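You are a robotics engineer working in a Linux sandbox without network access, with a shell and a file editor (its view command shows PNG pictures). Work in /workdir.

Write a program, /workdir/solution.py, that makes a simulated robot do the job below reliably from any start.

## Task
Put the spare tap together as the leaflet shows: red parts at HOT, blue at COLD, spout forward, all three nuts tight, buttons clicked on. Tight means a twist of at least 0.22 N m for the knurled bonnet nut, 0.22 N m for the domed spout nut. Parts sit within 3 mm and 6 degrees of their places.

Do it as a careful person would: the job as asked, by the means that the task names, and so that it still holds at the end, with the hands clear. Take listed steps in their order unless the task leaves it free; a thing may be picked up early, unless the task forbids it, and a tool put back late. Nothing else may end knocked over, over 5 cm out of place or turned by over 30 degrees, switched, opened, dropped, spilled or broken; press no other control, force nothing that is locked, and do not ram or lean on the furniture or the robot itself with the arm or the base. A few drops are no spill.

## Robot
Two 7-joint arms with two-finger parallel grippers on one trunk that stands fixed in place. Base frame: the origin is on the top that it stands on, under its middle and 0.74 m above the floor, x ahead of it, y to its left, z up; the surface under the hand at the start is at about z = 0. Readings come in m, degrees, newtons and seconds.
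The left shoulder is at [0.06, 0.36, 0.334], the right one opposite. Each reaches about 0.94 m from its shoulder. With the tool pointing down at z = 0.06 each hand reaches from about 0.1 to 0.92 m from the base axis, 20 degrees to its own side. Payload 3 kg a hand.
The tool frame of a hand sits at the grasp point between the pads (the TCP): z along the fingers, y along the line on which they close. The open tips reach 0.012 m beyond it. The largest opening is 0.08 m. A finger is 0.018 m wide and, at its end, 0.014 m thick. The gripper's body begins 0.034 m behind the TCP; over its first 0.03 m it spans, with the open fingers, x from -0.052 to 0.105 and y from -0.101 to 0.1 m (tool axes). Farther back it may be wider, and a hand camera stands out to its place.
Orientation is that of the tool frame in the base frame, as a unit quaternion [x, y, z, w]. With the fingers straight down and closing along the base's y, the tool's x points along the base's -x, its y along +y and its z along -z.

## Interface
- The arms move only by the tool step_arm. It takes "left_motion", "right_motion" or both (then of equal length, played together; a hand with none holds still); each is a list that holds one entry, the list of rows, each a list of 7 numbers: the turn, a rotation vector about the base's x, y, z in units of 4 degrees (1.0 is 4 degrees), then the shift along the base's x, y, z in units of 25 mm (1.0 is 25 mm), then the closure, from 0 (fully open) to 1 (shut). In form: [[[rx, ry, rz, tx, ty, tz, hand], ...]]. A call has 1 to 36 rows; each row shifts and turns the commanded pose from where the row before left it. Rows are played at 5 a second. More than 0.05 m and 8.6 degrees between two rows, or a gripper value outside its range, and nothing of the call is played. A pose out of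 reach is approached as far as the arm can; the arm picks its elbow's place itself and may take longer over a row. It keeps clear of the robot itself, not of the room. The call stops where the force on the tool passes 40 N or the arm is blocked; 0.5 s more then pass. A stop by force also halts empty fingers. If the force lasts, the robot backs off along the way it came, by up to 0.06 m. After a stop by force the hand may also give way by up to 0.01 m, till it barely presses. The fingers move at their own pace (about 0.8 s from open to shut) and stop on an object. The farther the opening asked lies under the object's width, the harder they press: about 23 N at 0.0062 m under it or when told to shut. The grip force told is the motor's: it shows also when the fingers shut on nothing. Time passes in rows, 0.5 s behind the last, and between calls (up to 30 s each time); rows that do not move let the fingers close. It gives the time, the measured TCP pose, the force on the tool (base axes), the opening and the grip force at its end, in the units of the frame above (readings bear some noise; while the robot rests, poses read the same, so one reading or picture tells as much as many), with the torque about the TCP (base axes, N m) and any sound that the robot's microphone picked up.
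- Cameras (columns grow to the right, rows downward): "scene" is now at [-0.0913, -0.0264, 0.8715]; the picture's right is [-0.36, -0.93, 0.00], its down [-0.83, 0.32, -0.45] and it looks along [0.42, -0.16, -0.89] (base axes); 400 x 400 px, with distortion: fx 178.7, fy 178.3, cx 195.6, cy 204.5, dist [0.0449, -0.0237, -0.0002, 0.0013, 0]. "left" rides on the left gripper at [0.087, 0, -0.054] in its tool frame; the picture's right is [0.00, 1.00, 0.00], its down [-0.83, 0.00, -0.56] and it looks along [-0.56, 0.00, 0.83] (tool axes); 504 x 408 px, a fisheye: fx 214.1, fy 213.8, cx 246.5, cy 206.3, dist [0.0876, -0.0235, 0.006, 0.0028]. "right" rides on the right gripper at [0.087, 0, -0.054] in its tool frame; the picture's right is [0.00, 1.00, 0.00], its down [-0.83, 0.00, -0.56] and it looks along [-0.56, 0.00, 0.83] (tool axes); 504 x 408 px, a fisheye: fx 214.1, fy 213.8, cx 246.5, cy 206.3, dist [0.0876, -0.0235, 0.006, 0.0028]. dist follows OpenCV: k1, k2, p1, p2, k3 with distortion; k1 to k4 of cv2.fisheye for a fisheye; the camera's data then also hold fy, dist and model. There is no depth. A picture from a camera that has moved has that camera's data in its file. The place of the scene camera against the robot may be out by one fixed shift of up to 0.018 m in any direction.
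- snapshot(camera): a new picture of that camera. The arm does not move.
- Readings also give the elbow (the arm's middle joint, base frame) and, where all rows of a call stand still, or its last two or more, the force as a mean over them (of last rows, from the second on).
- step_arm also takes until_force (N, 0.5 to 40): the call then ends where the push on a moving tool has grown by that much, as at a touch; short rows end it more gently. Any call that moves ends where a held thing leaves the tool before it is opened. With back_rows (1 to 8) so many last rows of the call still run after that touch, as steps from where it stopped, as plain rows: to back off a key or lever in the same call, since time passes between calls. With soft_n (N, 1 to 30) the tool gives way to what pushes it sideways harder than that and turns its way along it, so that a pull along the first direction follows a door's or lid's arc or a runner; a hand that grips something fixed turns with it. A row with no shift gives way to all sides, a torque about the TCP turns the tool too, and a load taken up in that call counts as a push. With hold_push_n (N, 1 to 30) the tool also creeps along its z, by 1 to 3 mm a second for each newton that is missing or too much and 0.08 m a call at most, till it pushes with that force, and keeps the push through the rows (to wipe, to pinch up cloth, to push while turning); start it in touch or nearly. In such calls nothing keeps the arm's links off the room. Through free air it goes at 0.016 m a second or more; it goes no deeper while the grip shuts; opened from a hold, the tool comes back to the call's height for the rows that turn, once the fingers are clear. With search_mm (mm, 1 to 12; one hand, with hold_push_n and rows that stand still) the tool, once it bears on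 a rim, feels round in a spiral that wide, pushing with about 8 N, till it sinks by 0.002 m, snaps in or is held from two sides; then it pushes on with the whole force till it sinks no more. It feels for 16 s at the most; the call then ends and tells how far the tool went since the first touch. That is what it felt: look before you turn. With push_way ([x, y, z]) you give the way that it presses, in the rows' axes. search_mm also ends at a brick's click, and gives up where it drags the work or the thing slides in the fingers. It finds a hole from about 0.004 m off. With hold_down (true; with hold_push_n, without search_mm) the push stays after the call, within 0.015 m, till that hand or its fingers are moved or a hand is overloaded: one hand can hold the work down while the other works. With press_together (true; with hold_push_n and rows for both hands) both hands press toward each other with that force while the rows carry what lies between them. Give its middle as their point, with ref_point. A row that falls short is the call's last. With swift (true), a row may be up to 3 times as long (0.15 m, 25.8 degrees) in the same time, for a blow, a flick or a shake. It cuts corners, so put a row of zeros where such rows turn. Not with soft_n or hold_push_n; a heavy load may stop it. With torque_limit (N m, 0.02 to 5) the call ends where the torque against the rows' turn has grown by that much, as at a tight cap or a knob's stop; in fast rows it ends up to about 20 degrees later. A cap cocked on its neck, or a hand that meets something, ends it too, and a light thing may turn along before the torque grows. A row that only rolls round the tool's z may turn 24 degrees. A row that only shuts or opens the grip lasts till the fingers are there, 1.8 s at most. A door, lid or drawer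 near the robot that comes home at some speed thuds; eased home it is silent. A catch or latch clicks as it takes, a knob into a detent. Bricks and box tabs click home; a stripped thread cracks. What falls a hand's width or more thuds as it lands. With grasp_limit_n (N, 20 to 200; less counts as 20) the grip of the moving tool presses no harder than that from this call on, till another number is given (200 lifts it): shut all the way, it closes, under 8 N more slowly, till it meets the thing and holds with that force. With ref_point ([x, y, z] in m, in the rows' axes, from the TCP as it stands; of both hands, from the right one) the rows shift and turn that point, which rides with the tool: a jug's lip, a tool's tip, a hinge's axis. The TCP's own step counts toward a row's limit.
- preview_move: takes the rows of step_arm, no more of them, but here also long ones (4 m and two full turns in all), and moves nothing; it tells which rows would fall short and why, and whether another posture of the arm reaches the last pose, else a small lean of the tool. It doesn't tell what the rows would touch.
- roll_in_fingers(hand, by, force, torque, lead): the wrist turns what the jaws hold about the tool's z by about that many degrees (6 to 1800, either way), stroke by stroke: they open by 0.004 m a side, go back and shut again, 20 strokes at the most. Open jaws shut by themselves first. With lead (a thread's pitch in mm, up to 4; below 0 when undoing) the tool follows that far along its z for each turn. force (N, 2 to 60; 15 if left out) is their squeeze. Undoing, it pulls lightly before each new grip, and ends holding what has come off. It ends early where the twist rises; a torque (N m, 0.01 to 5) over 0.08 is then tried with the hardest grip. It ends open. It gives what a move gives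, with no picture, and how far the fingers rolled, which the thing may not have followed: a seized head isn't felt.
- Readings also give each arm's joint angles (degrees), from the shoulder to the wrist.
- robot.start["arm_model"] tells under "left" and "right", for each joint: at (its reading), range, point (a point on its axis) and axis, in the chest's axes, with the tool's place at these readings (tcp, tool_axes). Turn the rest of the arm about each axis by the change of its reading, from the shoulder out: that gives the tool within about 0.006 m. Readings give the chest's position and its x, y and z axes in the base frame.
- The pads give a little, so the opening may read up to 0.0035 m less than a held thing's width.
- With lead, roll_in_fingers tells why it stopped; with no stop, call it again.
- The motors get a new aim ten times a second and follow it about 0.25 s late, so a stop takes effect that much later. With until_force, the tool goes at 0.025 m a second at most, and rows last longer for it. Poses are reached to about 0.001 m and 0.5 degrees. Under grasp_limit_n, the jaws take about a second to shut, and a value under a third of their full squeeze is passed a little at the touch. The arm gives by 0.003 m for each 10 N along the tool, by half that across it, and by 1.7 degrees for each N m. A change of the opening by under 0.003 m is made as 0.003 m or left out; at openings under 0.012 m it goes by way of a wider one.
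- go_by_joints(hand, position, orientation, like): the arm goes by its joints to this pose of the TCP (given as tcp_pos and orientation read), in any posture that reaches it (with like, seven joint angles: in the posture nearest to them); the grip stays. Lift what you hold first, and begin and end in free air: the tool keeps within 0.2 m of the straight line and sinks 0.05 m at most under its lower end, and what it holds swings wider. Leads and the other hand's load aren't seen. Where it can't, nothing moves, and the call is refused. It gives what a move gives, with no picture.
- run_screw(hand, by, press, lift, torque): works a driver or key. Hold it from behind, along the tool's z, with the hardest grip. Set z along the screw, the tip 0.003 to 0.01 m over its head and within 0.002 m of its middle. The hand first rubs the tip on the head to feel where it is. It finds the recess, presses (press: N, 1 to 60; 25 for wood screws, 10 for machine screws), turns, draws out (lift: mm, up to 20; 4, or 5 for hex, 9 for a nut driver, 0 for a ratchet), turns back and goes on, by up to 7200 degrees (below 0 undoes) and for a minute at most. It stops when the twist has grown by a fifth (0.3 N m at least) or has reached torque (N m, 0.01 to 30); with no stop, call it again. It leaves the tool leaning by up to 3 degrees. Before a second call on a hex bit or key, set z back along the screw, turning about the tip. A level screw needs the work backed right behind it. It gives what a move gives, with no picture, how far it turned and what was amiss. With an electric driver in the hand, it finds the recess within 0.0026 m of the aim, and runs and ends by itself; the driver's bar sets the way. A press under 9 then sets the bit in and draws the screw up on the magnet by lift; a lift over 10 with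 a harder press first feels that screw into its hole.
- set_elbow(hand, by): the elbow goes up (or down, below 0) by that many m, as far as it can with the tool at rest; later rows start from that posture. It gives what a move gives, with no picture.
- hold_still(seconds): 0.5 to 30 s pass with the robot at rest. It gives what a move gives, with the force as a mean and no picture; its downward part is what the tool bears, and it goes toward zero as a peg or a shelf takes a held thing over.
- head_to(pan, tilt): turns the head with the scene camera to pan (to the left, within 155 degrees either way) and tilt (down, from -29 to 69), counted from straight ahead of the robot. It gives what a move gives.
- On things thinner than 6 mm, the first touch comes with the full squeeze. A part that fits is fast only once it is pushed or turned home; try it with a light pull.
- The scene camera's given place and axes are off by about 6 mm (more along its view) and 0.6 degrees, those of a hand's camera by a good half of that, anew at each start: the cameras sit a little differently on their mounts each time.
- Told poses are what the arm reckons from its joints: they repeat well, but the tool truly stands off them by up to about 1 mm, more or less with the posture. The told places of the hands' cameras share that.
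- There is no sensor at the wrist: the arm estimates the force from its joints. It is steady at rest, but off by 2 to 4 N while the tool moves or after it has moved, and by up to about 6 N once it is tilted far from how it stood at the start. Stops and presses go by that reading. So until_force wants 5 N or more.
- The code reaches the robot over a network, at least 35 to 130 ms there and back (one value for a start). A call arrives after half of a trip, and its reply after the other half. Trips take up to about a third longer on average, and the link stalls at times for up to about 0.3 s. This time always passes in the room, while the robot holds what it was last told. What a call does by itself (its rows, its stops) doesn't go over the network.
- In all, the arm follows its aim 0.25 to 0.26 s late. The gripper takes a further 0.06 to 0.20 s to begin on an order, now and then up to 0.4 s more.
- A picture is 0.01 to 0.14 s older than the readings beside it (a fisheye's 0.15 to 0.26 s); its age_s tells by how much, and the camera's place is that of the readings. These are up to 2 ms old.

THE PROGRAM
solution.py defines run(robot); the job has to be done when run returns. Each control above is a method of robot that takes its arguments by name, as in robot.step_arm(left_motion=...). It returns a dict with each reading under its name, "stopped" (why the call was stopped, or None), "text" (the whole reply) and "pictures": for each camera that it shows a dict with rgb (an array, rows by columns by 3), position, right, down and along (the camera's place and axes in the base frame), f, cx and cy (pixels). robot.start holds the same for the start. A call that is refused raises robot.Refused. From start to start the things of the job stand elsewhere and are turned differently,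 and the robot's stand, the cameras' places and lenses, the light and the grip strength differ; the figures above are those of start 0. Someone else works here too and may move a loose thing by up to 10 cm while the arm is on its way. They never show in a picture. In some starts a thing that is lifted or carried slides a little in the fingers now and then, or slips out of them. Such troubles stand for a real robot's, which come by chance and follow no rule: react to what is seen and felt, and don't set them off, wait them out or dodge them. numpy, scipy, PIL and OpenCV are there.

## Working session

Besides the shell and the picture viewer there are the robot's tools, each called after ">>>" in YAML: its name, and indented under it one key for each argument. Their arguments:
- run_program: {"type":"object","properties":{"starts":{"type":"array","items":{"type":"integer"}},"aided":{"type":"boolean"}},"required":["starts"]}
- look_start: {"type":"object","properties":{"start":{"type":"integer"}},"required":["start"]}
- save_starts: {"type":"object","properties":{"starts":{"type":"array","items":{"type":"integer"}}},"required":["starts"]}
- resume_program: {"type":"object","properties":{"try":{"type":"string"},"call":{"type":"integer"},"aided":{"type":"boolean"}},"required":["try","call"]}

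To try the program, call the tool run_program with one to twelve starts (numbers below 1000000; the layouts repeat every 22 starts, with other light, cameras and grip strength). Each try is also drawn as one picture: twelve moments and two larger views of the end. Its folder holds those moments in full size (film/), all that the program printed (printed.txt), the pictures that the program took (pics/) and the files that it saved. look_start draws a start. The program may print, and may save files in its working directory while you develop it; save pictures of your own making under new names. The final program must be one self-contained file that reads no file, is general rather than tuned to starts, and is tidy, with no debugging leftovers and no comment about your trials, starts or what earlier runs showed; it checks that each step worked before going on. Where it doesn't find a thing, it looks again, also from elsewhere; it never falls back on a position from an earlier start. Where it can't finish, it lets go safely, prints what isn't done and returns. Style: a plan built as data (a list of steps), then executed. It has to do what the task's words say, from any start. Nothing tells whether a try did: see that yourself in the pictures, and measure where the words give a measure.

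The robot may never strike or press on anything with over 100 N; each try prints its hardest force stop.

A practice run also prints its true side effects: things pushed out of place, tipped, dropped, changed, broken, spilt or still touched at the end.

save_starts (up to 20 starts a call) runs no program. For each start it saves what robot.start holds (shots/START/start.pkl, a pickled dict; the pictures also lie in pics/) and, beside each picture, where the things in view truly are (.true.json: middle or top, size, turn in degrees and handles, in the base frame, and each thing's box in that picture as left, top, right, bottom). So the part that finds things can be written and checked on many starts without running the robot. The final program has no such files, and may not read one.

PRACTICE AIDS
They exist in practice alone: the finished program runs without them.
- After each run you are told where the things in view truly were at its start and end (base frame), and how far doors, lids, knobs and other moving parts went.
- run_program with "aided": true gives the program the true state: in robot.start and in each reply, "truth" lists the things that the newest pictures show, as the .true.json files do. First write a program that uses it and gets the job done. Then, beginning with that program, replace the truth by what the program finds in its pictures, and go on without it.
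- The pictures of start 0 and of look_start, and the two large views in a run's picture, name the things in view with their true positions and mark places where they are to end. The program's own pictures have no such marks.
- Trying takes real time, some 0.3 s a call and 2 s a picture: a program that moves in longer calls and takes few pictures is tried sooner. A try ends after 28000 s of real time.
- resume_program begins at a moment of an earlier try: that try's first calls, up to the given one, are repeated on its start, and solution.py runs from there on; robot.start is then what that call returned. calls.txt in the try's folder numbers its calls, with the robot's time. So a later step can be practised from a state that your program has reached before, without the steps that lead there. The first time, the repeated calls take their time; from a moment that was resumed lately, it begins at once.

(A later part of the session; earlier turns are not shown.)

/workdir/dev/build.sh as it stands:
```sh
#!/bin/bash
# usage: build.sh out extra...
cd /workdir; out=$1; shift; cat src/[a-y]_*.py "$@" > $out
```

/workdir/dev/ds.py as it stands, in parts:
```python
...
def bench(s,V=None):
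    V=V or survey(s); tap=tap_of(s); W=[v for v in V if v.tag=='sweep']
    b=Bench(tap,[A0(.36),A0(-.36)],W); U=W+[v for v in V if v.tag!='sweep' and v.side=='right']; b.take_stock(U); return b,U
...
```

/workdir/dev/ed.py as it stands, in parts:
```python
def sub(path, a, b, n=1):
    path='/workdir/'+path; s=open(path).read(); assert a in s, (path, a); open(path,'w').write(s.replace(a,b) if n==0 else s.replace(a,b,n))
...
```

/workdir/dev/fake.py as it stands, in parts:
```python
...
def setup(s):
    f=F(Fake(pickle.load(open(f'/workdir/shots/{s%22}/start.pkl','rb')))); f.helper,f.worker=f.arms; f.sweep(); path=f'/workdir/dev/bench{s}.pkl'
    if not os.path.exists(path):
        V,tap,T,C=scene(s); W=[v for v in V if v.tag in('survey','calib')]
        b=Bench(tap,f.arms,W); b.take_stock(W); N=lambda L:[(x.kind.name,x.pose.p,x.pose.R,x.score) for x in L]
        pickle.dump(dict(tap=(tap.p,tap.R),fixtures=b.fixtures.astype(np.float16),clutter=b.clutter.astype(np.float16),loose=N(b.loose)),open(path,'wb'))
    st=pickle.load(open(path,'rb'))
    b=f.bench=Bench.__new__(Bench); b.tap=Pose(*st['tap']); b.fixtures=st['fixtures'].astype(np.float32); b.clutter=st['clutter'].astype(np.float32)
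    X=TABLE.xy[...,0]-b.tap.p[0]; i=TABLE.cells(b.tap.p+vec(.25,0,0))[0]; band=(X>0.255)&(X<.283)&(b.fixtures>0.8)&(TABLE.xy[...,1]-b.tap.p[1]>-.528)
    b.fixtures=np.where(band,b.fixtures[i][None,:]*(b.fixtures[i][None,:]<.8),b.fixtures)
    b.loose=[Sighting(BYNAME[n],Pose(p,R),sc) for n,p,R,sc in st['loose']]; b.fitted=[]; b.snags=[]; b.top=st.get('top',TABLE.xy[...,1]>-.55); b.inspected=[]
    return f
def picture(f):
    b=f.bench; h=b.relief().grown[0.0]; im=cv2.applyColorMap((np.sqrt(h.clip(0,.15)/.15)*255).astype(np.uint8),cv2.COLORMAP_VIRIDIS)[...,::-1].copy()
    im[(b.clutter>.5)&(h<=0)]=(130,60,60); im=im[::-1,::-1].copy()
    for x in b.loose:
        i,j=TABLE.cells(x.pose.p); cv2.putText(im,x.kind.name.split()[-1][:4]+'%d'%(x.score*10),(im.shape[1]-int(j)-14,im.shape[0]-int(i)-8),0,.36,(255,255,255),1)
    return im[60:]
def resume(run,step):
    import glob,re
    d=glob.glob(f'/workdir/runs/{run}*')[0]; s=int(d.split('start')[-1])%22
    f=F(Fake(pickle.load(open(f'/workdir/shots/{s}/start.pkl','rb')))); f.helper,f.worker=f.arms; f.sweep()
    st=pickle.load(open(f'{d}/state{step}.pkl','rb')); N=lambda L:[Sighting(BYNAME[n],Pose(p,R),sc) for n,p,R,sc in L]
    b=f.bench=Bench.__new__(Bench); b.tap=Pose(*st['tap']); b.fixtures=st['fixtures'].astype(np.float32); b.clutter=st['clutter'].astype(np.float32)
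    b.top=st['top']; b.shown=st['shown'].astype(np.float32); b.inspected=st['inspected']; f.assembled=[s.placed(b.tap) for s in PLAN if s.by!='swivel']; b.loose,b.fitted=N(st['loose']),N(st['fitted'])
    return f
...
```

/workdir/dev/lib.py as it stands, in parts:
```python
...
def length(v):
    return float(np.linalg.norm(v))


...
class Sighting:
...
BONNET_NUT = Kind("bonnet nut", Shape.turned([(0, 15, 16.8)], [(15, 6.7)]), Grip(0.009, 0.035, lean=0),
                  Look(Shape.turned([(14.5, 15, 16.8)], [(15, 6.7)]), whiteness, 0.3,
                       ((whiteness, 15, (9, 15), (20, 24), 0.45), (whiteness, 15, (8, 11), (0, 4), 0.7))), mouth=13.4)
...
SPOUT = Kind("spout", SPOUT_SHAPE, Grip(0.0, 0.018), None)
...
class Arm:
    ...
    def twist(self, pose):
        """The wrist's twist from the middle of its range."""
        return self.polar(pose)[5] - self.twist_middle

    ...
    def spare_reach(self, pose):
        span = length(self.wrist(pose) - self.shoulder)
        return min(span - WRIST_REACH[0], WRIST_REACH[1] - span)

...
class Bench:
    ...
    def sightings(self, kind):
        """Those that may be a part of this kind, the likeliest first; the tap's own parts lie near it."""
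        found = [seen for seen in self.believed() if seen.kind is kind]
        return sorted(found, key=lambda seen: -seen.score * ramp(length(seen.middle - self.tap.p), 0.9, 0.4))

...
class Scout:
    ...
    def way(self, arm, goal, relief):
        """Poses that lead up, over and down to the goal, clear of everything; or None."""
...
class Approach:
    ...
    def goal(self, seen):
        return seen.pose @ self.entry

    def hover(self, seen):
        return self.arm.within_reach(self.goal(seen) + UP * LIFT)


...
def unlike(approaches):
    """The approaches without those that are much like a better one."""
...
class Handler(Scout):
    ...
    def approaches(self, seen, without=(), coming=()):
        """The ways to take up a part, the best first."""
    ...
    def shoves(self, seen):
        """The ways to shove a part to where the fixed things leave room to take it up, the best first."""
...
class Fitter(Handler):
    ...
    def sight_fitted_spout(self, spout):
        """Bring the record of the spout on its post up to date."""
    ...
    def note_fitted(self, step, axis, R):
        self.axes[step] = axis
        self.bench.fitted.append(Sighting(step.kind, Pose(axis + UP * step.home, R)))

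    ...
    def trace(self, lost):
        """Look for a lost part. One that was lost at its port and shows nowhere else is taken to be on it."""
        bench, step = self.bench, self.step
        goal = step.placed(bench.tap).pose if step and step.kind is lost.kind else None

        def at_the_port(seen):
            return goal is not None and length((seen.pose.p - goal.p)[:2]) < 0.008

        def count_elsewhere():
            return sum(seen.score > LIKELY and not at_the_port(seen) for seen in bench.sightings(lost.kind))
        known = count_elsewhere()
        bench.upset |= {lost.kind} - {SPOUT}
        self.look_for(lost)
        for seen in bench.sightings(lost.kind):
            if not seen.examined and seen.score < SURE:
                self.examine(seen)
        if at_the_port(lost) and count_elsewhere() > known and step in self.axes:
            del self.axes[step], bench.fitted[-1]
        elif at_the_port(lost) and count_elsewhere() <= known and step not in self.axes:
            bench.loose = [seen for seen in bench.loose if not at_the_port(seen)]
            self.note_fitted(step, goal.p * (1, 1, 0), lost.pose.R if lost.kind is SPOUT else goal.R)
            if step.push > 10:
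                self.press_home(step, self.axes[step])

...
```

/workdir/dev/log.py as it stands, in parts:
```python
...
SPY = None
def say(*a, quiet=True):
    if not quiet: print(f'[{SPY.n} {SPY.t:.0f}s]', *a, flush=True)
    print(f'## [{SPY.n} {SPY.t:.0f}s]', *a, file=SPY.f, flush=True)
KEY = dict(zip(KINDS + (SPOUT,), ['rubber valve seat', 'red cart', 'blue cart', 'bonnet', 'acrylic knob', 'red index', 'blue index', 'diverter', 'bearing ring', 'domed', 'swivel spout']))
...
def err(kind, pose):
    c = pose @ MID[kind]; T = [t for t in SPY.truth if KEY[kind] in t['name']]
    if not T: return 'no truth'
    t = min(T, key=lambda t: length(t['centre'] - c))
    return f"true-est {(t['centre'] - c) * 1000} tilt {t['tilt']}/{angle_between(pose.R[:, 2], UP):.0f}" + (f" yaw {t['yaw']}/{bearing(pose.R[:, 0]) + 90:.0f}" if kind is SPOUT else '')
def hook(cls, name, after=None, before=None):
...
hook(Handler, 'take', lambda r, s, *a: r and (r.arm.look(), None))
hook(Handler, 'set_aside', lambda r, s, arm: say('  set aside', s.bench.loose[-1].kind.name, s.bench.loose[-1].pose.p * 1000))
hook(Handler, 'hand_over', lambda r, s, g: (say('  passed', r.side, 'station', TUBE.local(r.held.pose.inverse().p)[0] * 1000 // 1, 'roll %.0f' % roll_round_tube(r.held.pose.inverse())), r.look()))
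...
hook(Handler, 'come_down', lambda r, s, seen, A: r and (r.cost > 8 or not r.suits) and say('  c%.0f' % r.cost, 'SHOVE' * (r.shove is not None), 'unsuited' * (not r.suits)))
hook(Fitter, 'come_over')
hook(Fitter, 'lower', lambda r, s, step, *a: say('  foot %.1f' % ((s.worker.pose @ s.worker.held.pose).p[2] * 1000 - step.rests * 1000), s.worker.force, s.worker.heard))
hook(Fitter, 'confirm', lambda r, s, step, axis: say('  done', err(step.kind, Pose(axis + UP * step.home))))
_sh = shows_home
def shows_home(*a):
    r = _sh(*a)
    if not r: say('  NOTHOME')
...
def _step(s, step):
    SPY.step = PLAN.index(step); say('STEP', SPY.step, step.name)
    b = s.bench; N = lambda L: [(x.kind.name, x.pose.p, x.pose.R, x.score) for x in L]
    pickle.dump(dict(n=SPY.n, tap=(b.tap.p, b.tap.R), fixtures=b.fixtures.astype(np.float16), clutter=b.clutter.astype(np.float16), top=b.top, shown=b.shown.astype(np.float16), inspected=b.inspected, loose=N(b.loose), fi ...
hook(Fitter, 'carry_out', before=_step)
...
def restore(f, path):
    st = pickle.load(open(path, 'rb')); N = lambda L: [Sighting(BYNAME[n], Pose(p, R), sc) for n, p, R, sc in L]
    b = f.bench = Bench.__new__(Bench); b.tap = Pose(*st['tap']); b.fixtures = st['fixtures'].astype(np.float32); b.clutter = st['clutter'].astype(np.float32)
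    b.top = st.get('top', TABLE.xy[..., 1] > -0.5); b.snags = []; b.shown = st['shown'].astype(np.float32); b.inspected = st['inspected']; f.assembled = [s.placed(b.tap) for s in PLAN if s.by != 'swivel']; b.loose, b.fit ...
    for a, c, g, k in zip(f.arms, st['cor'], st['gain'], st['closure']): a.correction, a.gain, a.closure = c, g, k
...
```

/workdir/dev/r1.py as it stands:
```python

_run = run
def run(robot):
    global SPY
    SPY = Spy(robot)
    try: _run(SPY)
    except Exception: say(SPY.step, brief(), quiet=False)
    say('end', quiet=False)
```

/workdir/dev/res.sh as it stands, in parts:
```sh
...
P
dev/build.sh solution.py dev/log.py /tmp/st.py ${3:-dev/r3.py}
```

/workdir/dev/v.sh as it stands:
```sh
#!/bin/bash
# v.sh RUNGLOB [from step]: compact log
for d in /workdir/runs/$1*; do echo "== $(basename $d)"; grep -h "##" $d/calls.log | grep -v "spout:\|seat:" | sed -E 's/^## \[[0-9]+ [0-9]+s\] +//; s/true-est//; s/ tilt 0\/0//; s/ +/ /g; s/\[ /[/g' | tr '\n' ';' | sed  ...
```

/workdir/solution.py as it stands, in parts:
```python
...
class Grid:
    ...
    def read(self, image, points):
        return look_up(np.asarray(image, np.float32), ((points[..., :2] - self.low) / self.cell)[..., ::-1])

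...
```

```bash
cd /workdir; PYTHONPATH=dev python - <<'E'
from ed import *
K='src/k_fit.py'
sub(K,'''            bench.loose = [seen for seen in bench.loose if not at_the_port(seen)]
            self.note_fitted(step, goal.p * (1, 1, 0), lost.pose.R if lost.kind is SPOUT else goal.R)
''','''            if lost.kind is SPOUT:
                self.sight_fitted_spout(Sighting(SPOUT, goal))
            bench.loose = [seen for seen in bench.loose if not at_the_port(seen)]
            self.note_fitted(step, goal.p * (1, 1, 0), goal.R)
''')
sub('dev/fake.py','b.fitted=[]; b.snags=[];','b.fitted=[]; b.upset=set(); b.old_edges={};')
sub('dev/fake.py',"b.top=st['top']; b.shown","b.upset=set(); b.old_edges={}; b.top=st['top']; b.shown")
sub('dev/log.py',"b.snags = []; b.shown","b.upset = set(); b.old_edges = st.get('old_edges', {}); b.shown")
sub('dev/log.py',"top=b.top, shown","top=b.top, old_edges=b.old_edges, shown")
sub('dev/log.py',"hook(Fitter, 'come_over')","""hook(Fitter, 'come_over')
def _ex(r, s, last):
    x = s.bench.loose[-1]; ok = x.kind is last.kind and length(x.middle - last.middle) < .03
    say('  examined', last.kind.name, '%.2f' % last.score, last.middle * 1000, '->', ('%.2f ' % x.score + err(x.kind, x.pose)) if ok else None)
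hook(Handler, 'examine', _ex)
hook(Fitter, 'trace', lambda r, s, lost: say('  traced', lost.kind.name, lost.pose.p * 1000, [(round(x.score, 2), x.middle * 1000 // 1, x.fallen) for x in s.bench.sightings(lost.kind)], 'truly', [(np.array(t['centre']) * 1000 // 1, t['tilt']) for t in SPY.truth if KEY[lost.kind] in t['name']], 'ON PORT' * (s.step in s.axes)))""")
sub('dev/log.py',"hook(Handler, 'set_aside', lambda r, s, arm: say('  set aside', s.bench.loose[-1].kind.name, s.bench.loose[-1].pose.p * 1000))","hook(Handler, 'set_aside', lambda r, s, arm: say('  set aside', s.bench.loose[-1].kind.name, s.bench.loose[-1].pose.p * 1000))")
E
dev/build.sh dev/lib.py; cd dev; export OMP_NUM_THREADS=1 OPENBLAS_NUM_THREADS=1; (timeout 560 python fake.py 1 7 8 10 11 > /tmp/a.txt 2>&1 & (python ds.py 9; timeout 520 python fake.py 14 2 3 12 13 17) > /tmp/b.txt 2>&1; wait); cat /tmp/a.txt /tmp/b.txt | cut -c1-700
```

```text
START 1: |||||||||||||r spout 416 -365 L0 c18; pass l 100 -129; pass r 40 1;||||| 32s
START 7: |r seat 345 -151 L15 c9;||||||||||||r spout 192 -308 L25 c14;||||| 18s
START 8: ||r seat 196 -294 L40 c12;|||||||||||r spout 393 -451 L0 c14; pass l 100 -151; pass r 40 -1;||||| 25s
START 10: ||MISSING rubber seat;|||l nut 59 -124 L15 c12;|||||||l ring 194 -377 L22 c27;|r spout 268 -300 L20 c13; pass l 125 124; pass r 40 -6;||r ring 222 -299 L45 c14;||| 66s
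START 11: MISSING blue button;|||r cartridge 156 -242 L40 c11;|||||||MISSING blue button;Trouble: no arm finds a way to the blue button.
MISSING blue button;Trouble: no arm finds a way to the blue button.
MISSING blue button;Trouble: no arm finds a way to the blue button.
MISSING blue button;Trouble: no arm finds a way to the blue button.
MISSING blue button;Trouble: no arm finds a way to the blue button.
MISSING blue button;Trouble: no arm finds a way to the blue button.
MISSING blue button;Trouble: no arm finds a way to the blue button.
FAILED||r ring 189 -463 L40 c12;|r spout 327 -539 L10 c10; pass l 125 -78; pass r 40 22;|swing40;|r ring 363 -512 L22 c12;||| 44s
9 spout0.69 e1 diverter0.68
START 14: r ring 198 -343 L45 c13;||r seat 623 -15 L0 c34 off-8;|||||Trouble: the hand has no room for the knob at HOT.
|||||||swing30;|||| 100s
START 2: ||||||||r knob 608 101 L7 c25 off4;|||r diverter 255 -302 L30 c9;|r ring 170 -306 L45 c8 SHOVE[52. 52.];|r spout 266 -558 L28 c13;||l ring 223 -253 L10 c18;||| 100s
START 3: r ring 210 -293 L40 c9;|l seat 145 -204 L15 c9;|r seat 495 -181 L0 c47;|||||||||r diverter 382 -217 L30 c14;||||||| 23s
START 12: |||r cartridge 92 -12 L50 c24;|||||||r button 362 -305 L15 c11;|||r spout 444 -361 L13 c9;||||| 18s
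START 13: ||r seat 142 -268 L50 c19;|r cartridge 147 -220 L40 c10;|||||||l button 379 -285 L45 c12;|||look;l spout 248 -321 L29 c20;||||| 25s
START 17: MISSING blue button;||||||||||MISSING blue button;||l ring 107 -237 L22 c13;|r spout 311 -281 L27 c16;|||l nut 576 111 L0 c25 SHOVE[-49.   0.];l nut 527 111 L15 c12;|| 68s
```

```bash
cd /workdir; dev/build.sh solution.py dev/log.py dev/r1.py; python -c "import ast;ast.parse(open('solution.py').read())"
```

```text
(no output)
```

>>> run_program:
  starts: [1,2,7,10,11,12]
  aided: true

```text
start 1: the program ran to its end; ended at 1176 s after 845 calls; force stops 0; side effects: none; picture: runs/046_start1/film.png
truly, at the start (base frame, m): rubber valve seat middle [0.314, -0.313, 0.006], turned 6.0 degrees; red cartridge middle [0.44, 0.117, 0.03], turned 144.0 degrees; acrylic knob middle [0.212, 0.067, 0.016], turned -176.0 degrees; rubber valve seat middle [0.228, -0.234, 0.006], turned -4.0 degrees; blue cartridge middle [0.309, -0.07, 0.03], turned 24.0 degrees; acrylic knob middle [0.424, 0.013, 0.016], turned 65.0 degrees; spray diverter middle [0.337, -0.209, 0.017], turned -21.0 degrees; nylon bearing ring middle [0.122, -0.071, 0.004], turned 136.0 degrees; nylon bearing ring middle [0.255, -0.283, 0.004], turned -2.0 degrees; swivel spout middle [0.379, -0.444, 0.025], turned -31.0 degrees; knurled bonnet nut middle [0.274, 0.067, 0.008], turned -108.0 degrees; red index button middle [0.36, -0.308, 0.005], turned -75.0 degrees; knurled bonnet nut middle [0.315, 0.167, 0.008], turned 53.0 degrees; blue index button middle [0.317, -0.256, 0.005], turned -40.0 degrees; domed spout nut middle [0.338, 0.003, 0.013], turned -110.0 degrees; tap leaflet middle [0.626, -0.21, 0.133], turned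 -89.0 degrees
truly, at the end (base frame, m): acrylic knob middle [0.441, -0.302, 0.086], turned 117.0 degrees; acrylic knob middle [0.44, -0.098, 0.086], turned 68.0 degrees; spray diverter middle [0.44, -0.2, 0.097], turned -21.0 degrees; nylon bearing ring middle [0.44, -0.2, 0.054], turned 56.0 degrees; nylon bearing ring middle [0.441, -0.2, 0.092], turned 47.0 degrees; swivel spout middle [0.36, -0.2, 0.094], turned -90.0 degrees; knurled bonnet nut middle [0.44, -0.302, 0.06], turned -119.0 degrees; red index button middle [0.44, -0.098, 0.107], turned -32.0 degrees; knurled bonnet nut middle [0.44, -0.098, 0.06], turned 151.0 degrees; blue index button middle [0.441, -0.302, 0.107], turned -37.0 degrees; domed spout nut middle [0.44, -0.2, 0.109], turned -21.0 degrees; can opener shell middle [0.31, 0.558, 0.054], turned -90.0 degrees; spout rest middle [0.384, -0.443, 0.023], turned -95.0 degrees
The tap is assembled.
[845 1176s] end

start 2: the program ran to its end; ended at 1552 s after 1049 calls; force stops 0; side effects: none; picture: runs/046_start2/film.png
truly, at the start (base frame, m): rubber valve seat middle [0.435, 0.089, 0.006], turned 179.0 degrees; red cartridge middle [0.428, 0.002, 0.03], turned 25.0 degrees; acrylic knob middle [0.152, -0.006, 0.016], turned 55.0 degrees; rubber valve seat middle [0.331, 0.191, 0.006], turned 13.0 degrees; blue cartridge middle [0.174, -0.07, 0.03], turned -30.0 degrees; acrylic knob middle [0.608, 0.101, 0.016], turned -24.0 degrees; spray diverter middle [0.255, -0.301, 0.017], turned 78.0 degrees; nylon bearing ring middle [0.324, -0.172, 0.004], turned -116.0 degrees; nylon bearing ring middle [0.171, -0.305, 0.004], turned 154.0 degrees; swivel spout middle [0.276, -0.472, 0.026], turned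 175.0 degrees; knurled bonnet nut middle [0.319, 0.134, 0.008], turned -137.0 degrees; red index button middle [0.344, -0.233, 0.005], turned 114.0 degrees; knurled bonnet nut middle [0.328, 0.059, 0.008], turned 29.0 degrees; blue index button middle [0.352, -0.346, 0.005], turned -154.0 degrees; domed spout nut middle [0.446, 0.154, 0.013], turned -159.0 degrees; tap leaflet middle [0.604, -0.191, 0.133], turned -95.0 degrees
truly, at the end (base frame, m): rubber valve seat middle [0.44, -0.098, 0.042], turned 154.0 degrees; red cartridge middle [0.44, -0.098, 0.078], turned 18.0 degrees; acrylic knob middle [0.441, -0.098, 0.086], turned -2.0 degrees; rubber valve seat middle [0.441, -0.303, 0.042], turned -59.0 degrees; acrylic knob middle [0.44, -0.302, 0.086], turned -7.0 degrees; spray diverter middle [0.441, -0.2, 0.097], turned 132.0 degrees; nylon bearing ring middle [0.441, -0.2, 0.092], turned -150.0 degrees; nylon bearing ring middle [0.44, -0.2, 0.054], turned 169.0 degrees; swivel spout middle [0.36, -0.201, 0.094], turned -89.0 degrees; knurled bonnet nut middle [0.44, -0.098, 0.06], turned -130.0 degrees; red index button middle [0.44, -0.098, 0.107], turned 157.0 degrees; knurled bonnet nut middle [0.44, -0.302, 0.06], turned 53.0 degrees; blue index button middle [0.44, -0.302, 0.107], turned -162.0 degrees; domed spout nut middle [0.44, -0.2, 0.109], turned -140.0 degrees; can opener shell middle [0.31, 0.558, 0.054], turned -90.0 degrees; large drive gear middle [0.395, 0.76, 0.009], turned -90.0 degrees
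Trouble: the right arm was stopped: stopped in row 6 (right hand): the held thing left the tool; the commanded pose is now the measured one.
Trouble: the bonnet nut at COLD does not go in.
Trouble: the right arm was stopped: stopped in row 3 (right hand): the held thing left the tool; the commanded pose is now the measured one.
The tap is assembled.
[1049 1552s] end

start 7: the program ran to its end; ended at 1198 s after 862 calls; force stops 0; side effects: none; picture: runs/046_start7/film.png
truly, at the start (base frame, m): rubber valve seat middle [0.283, 0.109, 0.006], turned 93.0 degrees; red cartridge middle [0.11, -0.142, 0.03], turned 47.0 degrees; acrylic knob middle [0.321, 0.18, 0.016], turned 14.0 degrees; rubber valve seat middle [0.347, -0.151, 0.006], turned 78.0 degrees; blue cartridge middle [0.215, 0.059, 0.03], turned -149.0 degrees; acrylic knob middle [0.322, 0.055, 0.016], turned 109.0 degrees; spray diverter middle [0.34, -0.118, 0.017], turned 91.0 degrees; nylon bearing ring middle [0.244, -0.206, 0.004], turned 109.0 degrees; nylon bearing ring middle [0.312, -0.224, 0.004], turned 94.0 degrees; swivel spout middle [0.253, -0.364, 0.03], turned 48.0 degrees; knurled bonnet nut middle [0.144, 0.095, 0.008], turned -17.0 degrees; red index button middle [0.303, -0.311, 0.005], turned -55.0 degrees; knurled bonnet nut middle [0.447, 0.031, 0.008], turned -125.0 degrees; blue index button middle [0.359, -0.379, 0.005], turned -126.0 degrees; domed spout nut middle [0.458, 0.115, 0.013], turned 27.0 degrees; tap leaflet middle [0.609, -0.153, 0.133], turned -93.0 degrees
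truly, at the end (base frame, m): rubber valve seat middle [0.44, -0.302, 0.042], turned 47.0 degrees; acrylic knob middle [0.44, -0.097, 0.086], turned -12.0 degrees; rubber valve seat middle [0.441, -0.098, 0.042], turned 150.0 degrees; blue cartridge middle [0.44, -0.302, 0.078], turned 155.0 degrees; acrylic knob middle [0.44, -0.302, 0.086], turned 62.0 degrees; spray diverter middle [0.44, -0.2, 0.097], turned 84.0 degrees; nylon bearing ring middle [0.44, -0.2, 0.054], turned 79.0 degrees; nylon bearing ring middle [0.441, -0.2, 0.092], turned 32.0 degrees; swivel spout middle [0.36, -0.2, 0.094], turned -91.0 degrees; red index button middle [0.44, -0.098, 0.107], turned -23.0 degrees; knurled bonnet nut middle [0.44, -0.302, 0.06], turned -118.0 degrees; blue index button middle [0.44, -0.302, 0.107], turned -133.0 degrees; domed spout nut middle [0.44, -0.2, 0.109], turned 115.0 degrees; can opener shell middle [0.31, 0.558, 0.054], turned -90.0 degrees; large drive gear middle [0.395, 0.76, 0.009], turned -90.0 degrees; iron foot weight middle [0.45, 0.55, 0.016], turned 0.0 degrees
The tap is assembled.
[862 1198s] end

start 10: the program ran to its end; ended at 1629 s after 1077 calls; force stops 1, the hardest at 44 N; side effects: none; picture: runs/046_start10/film.png
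truly, at the start (base frame, m): rubber valve seat middle [0.445, -0.007, 0.006], turned 133.0 degrees; red cartridge middle [0.291, -0.215, 0.03], turned 122.0 degrees; acrylic knob middle [0.326, -0.052, 0.016], turned -61.0 degrees; rubber valve seat middle [0.291, -0.324, 0.006], turned 58.0 degrees; blue cartridge middle [0.311, 0.168, 0.03], turned 94.0 degrees; acrylic knob middle [0.215, -0.216, 0.016], turned 112.0 degrees; spray diverter middle [0.47, 0.108, 0.017], turned 38.0 degrees; nylon bearing ring middle [0.195, -0.377, 0.004], turned 180.0 degrees; nylon bearing ring middle [0.223, -0.299, 0.004], turned 22.0 degrees; swivel spout middle [0.344, -0.345, 0.016], turned -97.0 degrees; knurled bonnet nut middle [0.059, -0.124, 0.008], turned 117.0 degrees; red index button middle [0.332, -0.148, 0.005], turned 145.0 degrees; knurled bonnet nut middle [0.272, 0.08, 0.008], turned 20.0 degrees; blue index button middle [0.342, -0.277, 0.005], turned -83.0 degrees; domed spout nut middle [0.362, 0.057, 0.013], turned 135.0 degrees; tap leaflet middle [0.632, -0.236, 0.133], turned -89.0 degrees
truly, at the end (base frame, m): acrylic knob middle [0.44, -0.301, 0.086], turned -107.0 degrees; blue cartridge middle [0.44, -0.302, 0.078], turned 37.0 degrees; acrylic knob middle [0.44, -0.098, 0.086], turned 115.0 degrees; swivel spout middle [0.36, -0.201, 0.094], turned -90.0 degrees; knurled bonnet nut middle [0.44, -0.098, 0.06], turned 154.0 degrees; knurled bonnet nut middle [0.44, -0.302, 0.06], turned 38.0 degrees; blue index button middle [0.44, -0.302, 0.107], turned -78.0 degrees; domed spout nut middle [0.44, -0.2, 0.109], turned -136.0 degrees; can opener shell middle [0.31, 0.558, 0.054], turned -90.0 degrees; large drive gear middle [0.395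, 0.76, 0.009], turned -90.0 degrees; iron foot weight middle [0.45, 0.55, 0.016], turned 0.0 degrees; spout rest middle [0.347, -0.446, 0.023], turned -89.0 degrees
Trouble: row 1 steps farther than a row can; nothing moved.
The tap is assembled.
[1076 1629s] end

start 11: the program ran to its end; ended at 1590 s after 1066 calls; force stops 0; side effects: none; picture: runs/046_start11/film.png
truly, at the start (base frame, m): rubber valve seat middle [0.434, -0.147, 0.006], turned -47.0 degrees; red cartridge middle [0.156, -0.242, 0.03], turned -147.0 degrees; acrylic knob middle [0.342, -0.374, 0.016], turned -34.0 degrees; rubber valve seat middle [0.305, -0.247, 0.006], turned 49.0 degrees; blue cartridge middle [0.132, -0.188, 0.03], turned -69.0 degrees; acrylic knob middle [0.536, -0.096, 0.016], turned 73.0 degrees; spray diverter middle [0.391, -0.225, 0.017], turned 127.0 degrees; nylon bearing ring middle [0.19, -0.463, 0.004], turned -129.0 degrees; nylon bearing ring middle [0.364, -0.512, 0.004], turned -110.0 degrees; swivel spout middle [0.243, -0.549, 0.016], turned 96.0 degrees; knurled bonnet nut middle [0.278, -0.146, 0.008], turned 12.0 degrees; red index button middle [0.271, -0.496, 0.005], turned 12.0 degrees; knurled bonnet nut middle [0.203, -0.081, 0.008], turned -50.0 degrees; blue index button middle [0.296, -0.554, 0.005], turned -151.0 degrees; domed spout nut middle [0.426, 0.013, 0.013], turned -149.0 degrees; tap leaflet middle [0.6, -0.396, 0.133], turned -87.0 degrees
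truly, at the end (base frame, m): red cartridge middle [0.441, -0.298, 0.078], turned -177.0 degrees; acrylic knob middle [0.44, -0.502, 0.086], turned -41.0 degrees; rubber valve seat middle [0.44, -0.502, 0.042], turned -9.0 degrees; acrylic knob middle [0.44, -0.297, 0.086], turned 56.0 degrees; spray diverter middle [0.44, -0.4, 0.097], turned 90.0 degrees; nylon bearing ring middle [0.44, -0.4, 0.054], turned -72.0 degrees; nylon bearing ring middle [0.441, -0.4, 0.092], turned -120.0 degrees; swivel spout middle [0.36, -0.402, 0.094], turned -89.0 degrees; knurled bonnet nut middle [0.44, -0.502, 0.06], turned 58.0 degrees; red index button middle [0.441, -0.298, 0.107], turned 55.0 degrees; knurled bonnet nut middle [0.44, -0.298, 0.06], turned -26.0 degrees; blue index button middle [0.441, -0.502, 0.107], turned -128.0 degrees; domed spout nut middle [0.44, -0.4, 0.109], turned -85.0 degrees; motor rotor middle [0.31, 0.557, 0.046], turned -90.0 degrees; spout rest middle [0.317, -0.642, 0.023], turned -89.0 degrees; shaft holder middle [0.31, 0.605, 0.01], turned -90.0 degrees
Trouble: the hand met something over the rubber seat.
Trouble: the hand met something over the bearing ring.
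The tap is assembled.
[1066 1590s] end

start 12: the program ran to its end; ended at 632 s after 401 calls; force stops 0; side effects: none; picture: runs/046_start12/film.png
truly, at the start (base frame, m): acrylic knob middle [0.353, 0.063, 0.016], turned 80.0 degrees; rubber valve seat middle [0.248, 0.076, 0.006], turned 95.0 degrees; blue cartridge middle [0.185, -0.185, 0.03], turned -1.0 degrees; acrylic knob middle [0.425, 0.009, 0.016], turned -100.0 degrees; spray diverter middle [0.48, -0.002, 0.017], turned -171.0 degrees; nylon bearing ring middle [0.325, -0.076, 0.004], turned 149.0 degrees; nylon bearing ring middle [0.32, -0.169, 0.004], turned 138.0 degrees; swivel spout middle [0.37, -0.397, 0.032], turned -67.0 degrees; knurled bonnet nut middle [0.153, -0.03, 0.008], turned 54.0 degrees; red index button middle [0.322, -0.241, 0.005], turned -66.0 degrees; knurled bonnet nut middle [0.363, 0.191, 0.008], turned 46.0 degrees; blue index button middle [0.364, -0.306, 0.005], turned -70.0 degrees; domed spout nut middle [0.479, 0.119, 0.013], turned 144.0 degrees; tap leaflet middle [0.629, -0.2, 0.133], turned -90.0 degrees; can opener leaflet middle [0.629, 0.39, 0.133], turned -90.0 degrees; micro switch block middle [0.435, 0.27, 0.012], turned -90.0 degrees
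truly, at the end (base frame, m): acrylic knob middle [0.353, 0.063, 0.016], turned 80.0 degrees; blue cartridge middle [0.44, -0.301, 0.078], turned -38.0 degrees; acrylic knob middle [0.425, 0.009, 0.016], turned -100.0 degrees; spray diverter middle [0.48, -0.002, 0.017], turned -171.0 degrees; nylon bearing ring middle [0.325, -0.076, 0.004], turned 149.0 degrees; nylon bearing ring middle [0.313, 0.132, 0.004], turned 138.0 degrees; swivel spout middle [0.37, -0.397, 0.032], turned -67.0 degrees; knurled bonnet nut middle [0.055, -0.054, 0.008], turned 44.0 degrees; red index button middle [0.322, -0.241, 0.005], turned -66.0 degrees; knurled bonnet nut middle [0.44, -0.098, 0.06], turned 134.0 degrees; blue index button middle [0.364, -0.306, 0.005], turned -70.0 degrees; domed spout nut middle [0.479, 0.119, 0.013], turned 144.0 degrees; can opener shell middle [0.31, 0.558, 0.054], turned -90.0 degrees; large drive gear middle [0.395, 0.76, 0.009], turned -90.0 degrees; iron foot weight middle [0.45, 0.55, 0.016], turned 0.0 degrees; spout rest middle [0.352, -0.445, 0.023], turned -90.0 degrees
Trouble: row 1 steps farther than a row can; nothing moved.
Trouble: no arm finds a way to the bonnet nut.
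Trouble: no arm finds a way to the bonnet nut.
Trouble: no arm finds a way to the bonnet nut.
Trouble: no arm finds a way to the bonnet nut.
Trouble: no arm finds a way to the bonnet nut.
Trouble: no arm finds a way to the bonnet nut.
Trouble: no arm finds a way to the bonnet nut.
Not done: bonnet nut at COLD.
Not done: knob at HOT.
Not done: knob at COLD.
Not done: red button at HOT.
Not done: blue button at COLD.
Not done: diverter on the post.
Not done: bearing ring on the post.
Not done: spout on the post.
Not done: spout facing forward.
Not done: bearing ring on the post.
Not done: domed nut on the post.
Not done: spout facing forward.
[400 632s] end
```

```bash
cd /workdir; dev/v.sh 046_start12 | cut -c1-1800; grep -n "##" runs/046_start2/calls.log | grep -B4 -A12 "TROUBLE" | cut -c1-330
```

```text
== 046_start12
tap [439.2 -200. -0. ] -0.09 [array([-0.3, -1.6, 1.4, -4.7, 1.1, 1.3]), array([0.2, 3.5, -1.5, 3.1, 0.3, 3.7])];close bearing ring [319. -169.1] right lean0 0.96 moved [0.3 0.9] [0.7 -0.7 0. ];held [0.7 -0.7 -0. ] op36.3;set aside bearing ring [312.8 131.8 0. ];
 0 rubber seat at HOT;close rubber seat [248.2 74.7] right lean0 0.90 moved [-0.8 0.9] [0.6 0.4 0. ];held [-0.4 -0.6 1. ] op14.4;held [-0.1 -0.3 0.6] op14.4;held [0.3 0.5 1.8] op14.4;port [0.1 0.3];foot 2.5 [1. -1.4 0.7] ;done [0.5 -1.2 0. ];
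 1 rubber seat at COLD;close rubber seat [151.6 19.3] right lean20 0.81 moved [-1.3 0.6] [0.7 0.1 0. ];held [-0.3 0.1 0. ] tilt 1/0 op14.4;held [-0. -0.1 0.4] tilt 1/0 op14.4;held [-0. 0. 0.6] tilt 1/0 op14.4;port [0.7 0.5];foot 0.0 [-0.4 -2. -0.4] ;done [0.2 0.5 0. ];
 2 red cartridge at HOT;close red cartridge [92. -11.3] right lean50 0.89 moved [-0.7 0.5] [0.7 -0.2 0. ];c24 unsuited;held [-0.3 0.8 0. ] tilt 1/0 op8.2;set aside red cartridge [344. -12. 0.];close red cartridge [344. -12.] right lean0 0.93 moved [0.2 -0.3] [0.8 0.3 0. ];held [-0.2 -0.7 0. ] op8.2;held [-0.1 -0.3 0.6] op8.2;held [0.6 0. -0.4] op8.2;port [0.2 0.5];foot 0.1 [-0.3 -0.1 1.8] ;done [0.4 -0.5 0. ];
 3 blue cartridge at COLD;close blue cartridge [184.5 -184.7] right lean30 0.95 moved [0.4 0.6] [0.1 -0.9 0. ];held [0.1 -0.9 0. ] tilt 1/0 op8.2;held [0.5 -1. -0.4] tilt 1/0 op8.2;held [-0. -1. -0.4] op8.2;port [0.7 1.3];foot 0.2 [-1.8 -2.8 0.2] ;done [0.3 -0.3 0. ];
 4 bonnet nut at HOT;close bonnet nut [364. 190.2] right lean0 0.97 moved [-1.9 0.6] [0.9 0.2 0. ];held [0.9 0.2 0. ] op33.5;held [0.7 -0.7 -1.6] op33.5;held [-0.4 0. -0.6] op33.5;port [0. 0.];foot 1.2 [-0.1 -2. 0.9] ;
 4 bonnet nut at HOT;turned 1117;done [0.6 0. 0. ];
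 5 bonnet nut at COLD;close bonnet nut [152.6 -30.4] right lean0 None;scan [152.6 -30.4 7. ];TROUBLE no arm finds a way to the bonnet nut @ carry_out>fetch>take>come_down;
 5 bonnet nut at COLD;TROUBLE no arm finds a way to the bonnet nut @ carry_out>fetch>take>come_down;
 5 bonnet nut at COLD;TROUBLE no arm finds a way to the bonnet nut @ carry_out>fetch>take>come_down;
 5 bonnet nut at COLD;TROUBLE no arm finds a way to the bonnet nut @ carry_out>fetch>take>come_down;
 5 bonnet nut at COLD;TROUBLE no arm finds a way to the bonnet nut @ carry_out>fetch>take>come_down;
 5 bonnet nut at COLD;TROUBLE no arm finds a way to the bonnet nut @ carry_out>fetch>take>come_down;
 5 bonnet nut at COLD;TROUBLE no arm finds a way to the bonnet nut @ carry_out>fetch>take>come_down;end;

354:## [347 526s]   done true-est [-0.4  0.3  0. ] tilt 0/0
355:## [347 526s] STEP 5 bonnet nut at COLD
363:## [356 535s]   close bonnet nut [328.2  59.6] right lean0 0.94 moved [-0.6  0.2] true-est [ 0.4 -0.9  0. ] tilt 0/0
373:## [365 545s]    held true-est [-0.6 -0.9  0. ] tilt 0/0 op33.3
375:## [367 547s] TROUBLE the right arm was stopped: stopped in row 6 (right hand): the held thing left the tool; th @ carry_out>come_over>try_go>follow
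379:## [370 550s]   scan [351.2  33.  172.4]
389:## [382 564s]   traced bonnet nut [351.2  33.  165.4] [(0.92, array([330.,  61.,   6.]), False)] truly [(array([440., -98.,  60.]), 0), (array([330.,  61.,   8.]), 0)] 
390:## [382 564s] STEP 5 bonnet nut at COLD
407:## [403 601s]   examined bonnet nut 0.92 [330.1  61.2   7. ] -> 0.89 true-est [-0.3 -0.2  0. ] tilt 0/0
415:## [412 612s]   close bonnet nut [330.3  61.2] right lean0 0.95 moved [-0.4  0.4] true-est [ 0.1 -0.6  0. ] tilt 0/0
425:## [421 623s]    held true-est [ 0.1 -0.6  0. ] tilt 0/0 op32.9
430:## [427 630s]    held true-est [-0.  -0.  -4.6] tilt 0/0 op31.9
434:## [430 633s]    held true-est [-0.5  0.3 -3.6] tilt 0/0 op31.9
435:## [430 633s]   port [0. 0.]
441:## [434 649s] TROUBLE the bonnet nut at COLD does not go in @ carry_out>lower
445:## [437 652s] TROUBLE the right arm was stopped: stopped in row 3 (right hand): the held thing left the tool; th @ recover>withdraw>move>follow
450:## [441 658s]   scan [ 440.5 -302.3   89.2]
480:## [478 704s]   scan [ 430.5 -124.9   66.8]
490:## [490 720s]   examined bonnet nut 0.48 [ 430.5 -124.9   66.8] -> None
491:## [490 720s]   traced bonnet nut [ 440.5 -302.3   82.2] [(0.3, array([555.,  34.,  16.]), True)] truly [(array([440., -98.,  60.]), 0), (array([ 440., -302.,   64.]), 0)] ON PORT
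492:## [490 720s] STEP 5 bonnet nut at COLD
537:## [535 809s]   turned 1113
542:## [539 813s]   done true-est [-0.5  0.3  0. ] tilt 0/0
543:## [539 813s] STEP 6 knob at HOT
551:## [548 823s]   close knob [151.9  -6.1] right lean0 0.89 moved [0.  0.1] true-est [ 0.1 -0.1  0. ] tilt 0/0
561:## [557 834s]    held true-est [ 0.1 -1.1  0. ] tilt 0/0 op45.0
566:## [563 840s]    held true-est [-0.8 -0.6  0.4] tilt 0/0 op45.0
570:## [566 843s]    held true-est [-0.4 -0.7  1.4] tilt 0/0 op45.0
```

```bash
cd /workdir/dev; tail -12 ../runs/046_start12/calls.log | cut -c1-260; cat > t74.py <<'E'
from fake import *
f=resume('046_start12',5); print([(x.kind.name,x.pose.p*1000,x.score) for x in f.bench.loose if x.kind is BONNET_NUT])
seen=f.bench.sightings(BONNET_NUT)[0]
A=f.approaches(seen); print(len(A),[(a.arm.side,round(a.cost),a.goal(seen).R[:,2]) for a in A[:5]])
S=f.shoves(seen); print(len(S),[(a.arm.side,round(a.cost),a.shove,a.goal(seen).R[:,2]) for a in S[:5]])
relief=f.bench.relief(without=[seen])
for a in list(unlike(A))[:10]: print(a.cost,bool(f.way(a.arm,a.hover(seen),relief)),a.arm.twist(a.goal(seen)),a.arm.spare_reach(a.goal(seen)))
cv2.imwrite('/tmp/m.png',picture(f)[...,::-1])
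E
python t74.py; ls ../runs/046_start12/pics | tail -4
```

```text
394 609  r 3 rz0 dz0.0 c0.00  [ 240.4 -672.1  360.7] F [ 0.  -1.3 -0.6] Tz0.01 op80.0 gf0  
## [394 609s] STEP 5 bonnet nut at COLD
395 preview_move {} ['left hand would fall short: row 22, 23, 24, 25, 26 (row 22: the arm would meet the other arm; short by 0.047 m and 0.0 degrees; another posture of the arm reaches the last pose)']
## [395 609s] TROUBLE no arm finds a way to the bonnet nut @ carry_out>fetch>take>come_down
396 619  l 3 rz0 dz0.0 c0.41  [240.3 671.6 358.9] F [-1.5  0.9  1.4] Tz-0.03 op47.2 gf0  
397 621  r 3 rz0 dz0.0 c0.00  [ 240.4 -672.1  360.7] F [ 0.  -1.2 -0.5] Tz0.02 op80.0 gf0  
## [397 621s] STEP 5 bonnet nut at COLD
398 preview_move {} ['left hand would fall short: row 22, 23, 24, 25, 26 (row 22: the arm would meet the other arm; short by 0.047 m and 0.0 degrees; another posture of the arm reaches the last pose)']
## [398 621s] TROUBLE no arm finds a way to the bonnet nut @ carry_out>fetch>take>come_down
399 631  l 3 rz0 dz0.0 c0.41  [240.3 671.6 358.9] F [-1.5  0.8  1.5] Tz-0.02 op47.2 gf0  
400 632  r 3 rz0 dz0.0 c0.00  [ 240.4 -672.1  360.7] F [-0.1 -1.2 -0.6] Tz0.01 op80.0 gf0  
## [400 632s] end
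[('bonnet nut', array([ 54.46, -53.16,   0.  ]), 0.9314052818357482)]
3 [('left', 57, array([-0.32,  0.69, -0.64])), ('left', 59, array([-0.32,  0.69, -0.64])), ('left', 67, array([-0.32,  0.69, -0.64]))]
0 []
56.51169226438107 True 69.76845907989494 0.19097899131493867
413_right.json
413_right.png
417_right.json
417_right.png
```

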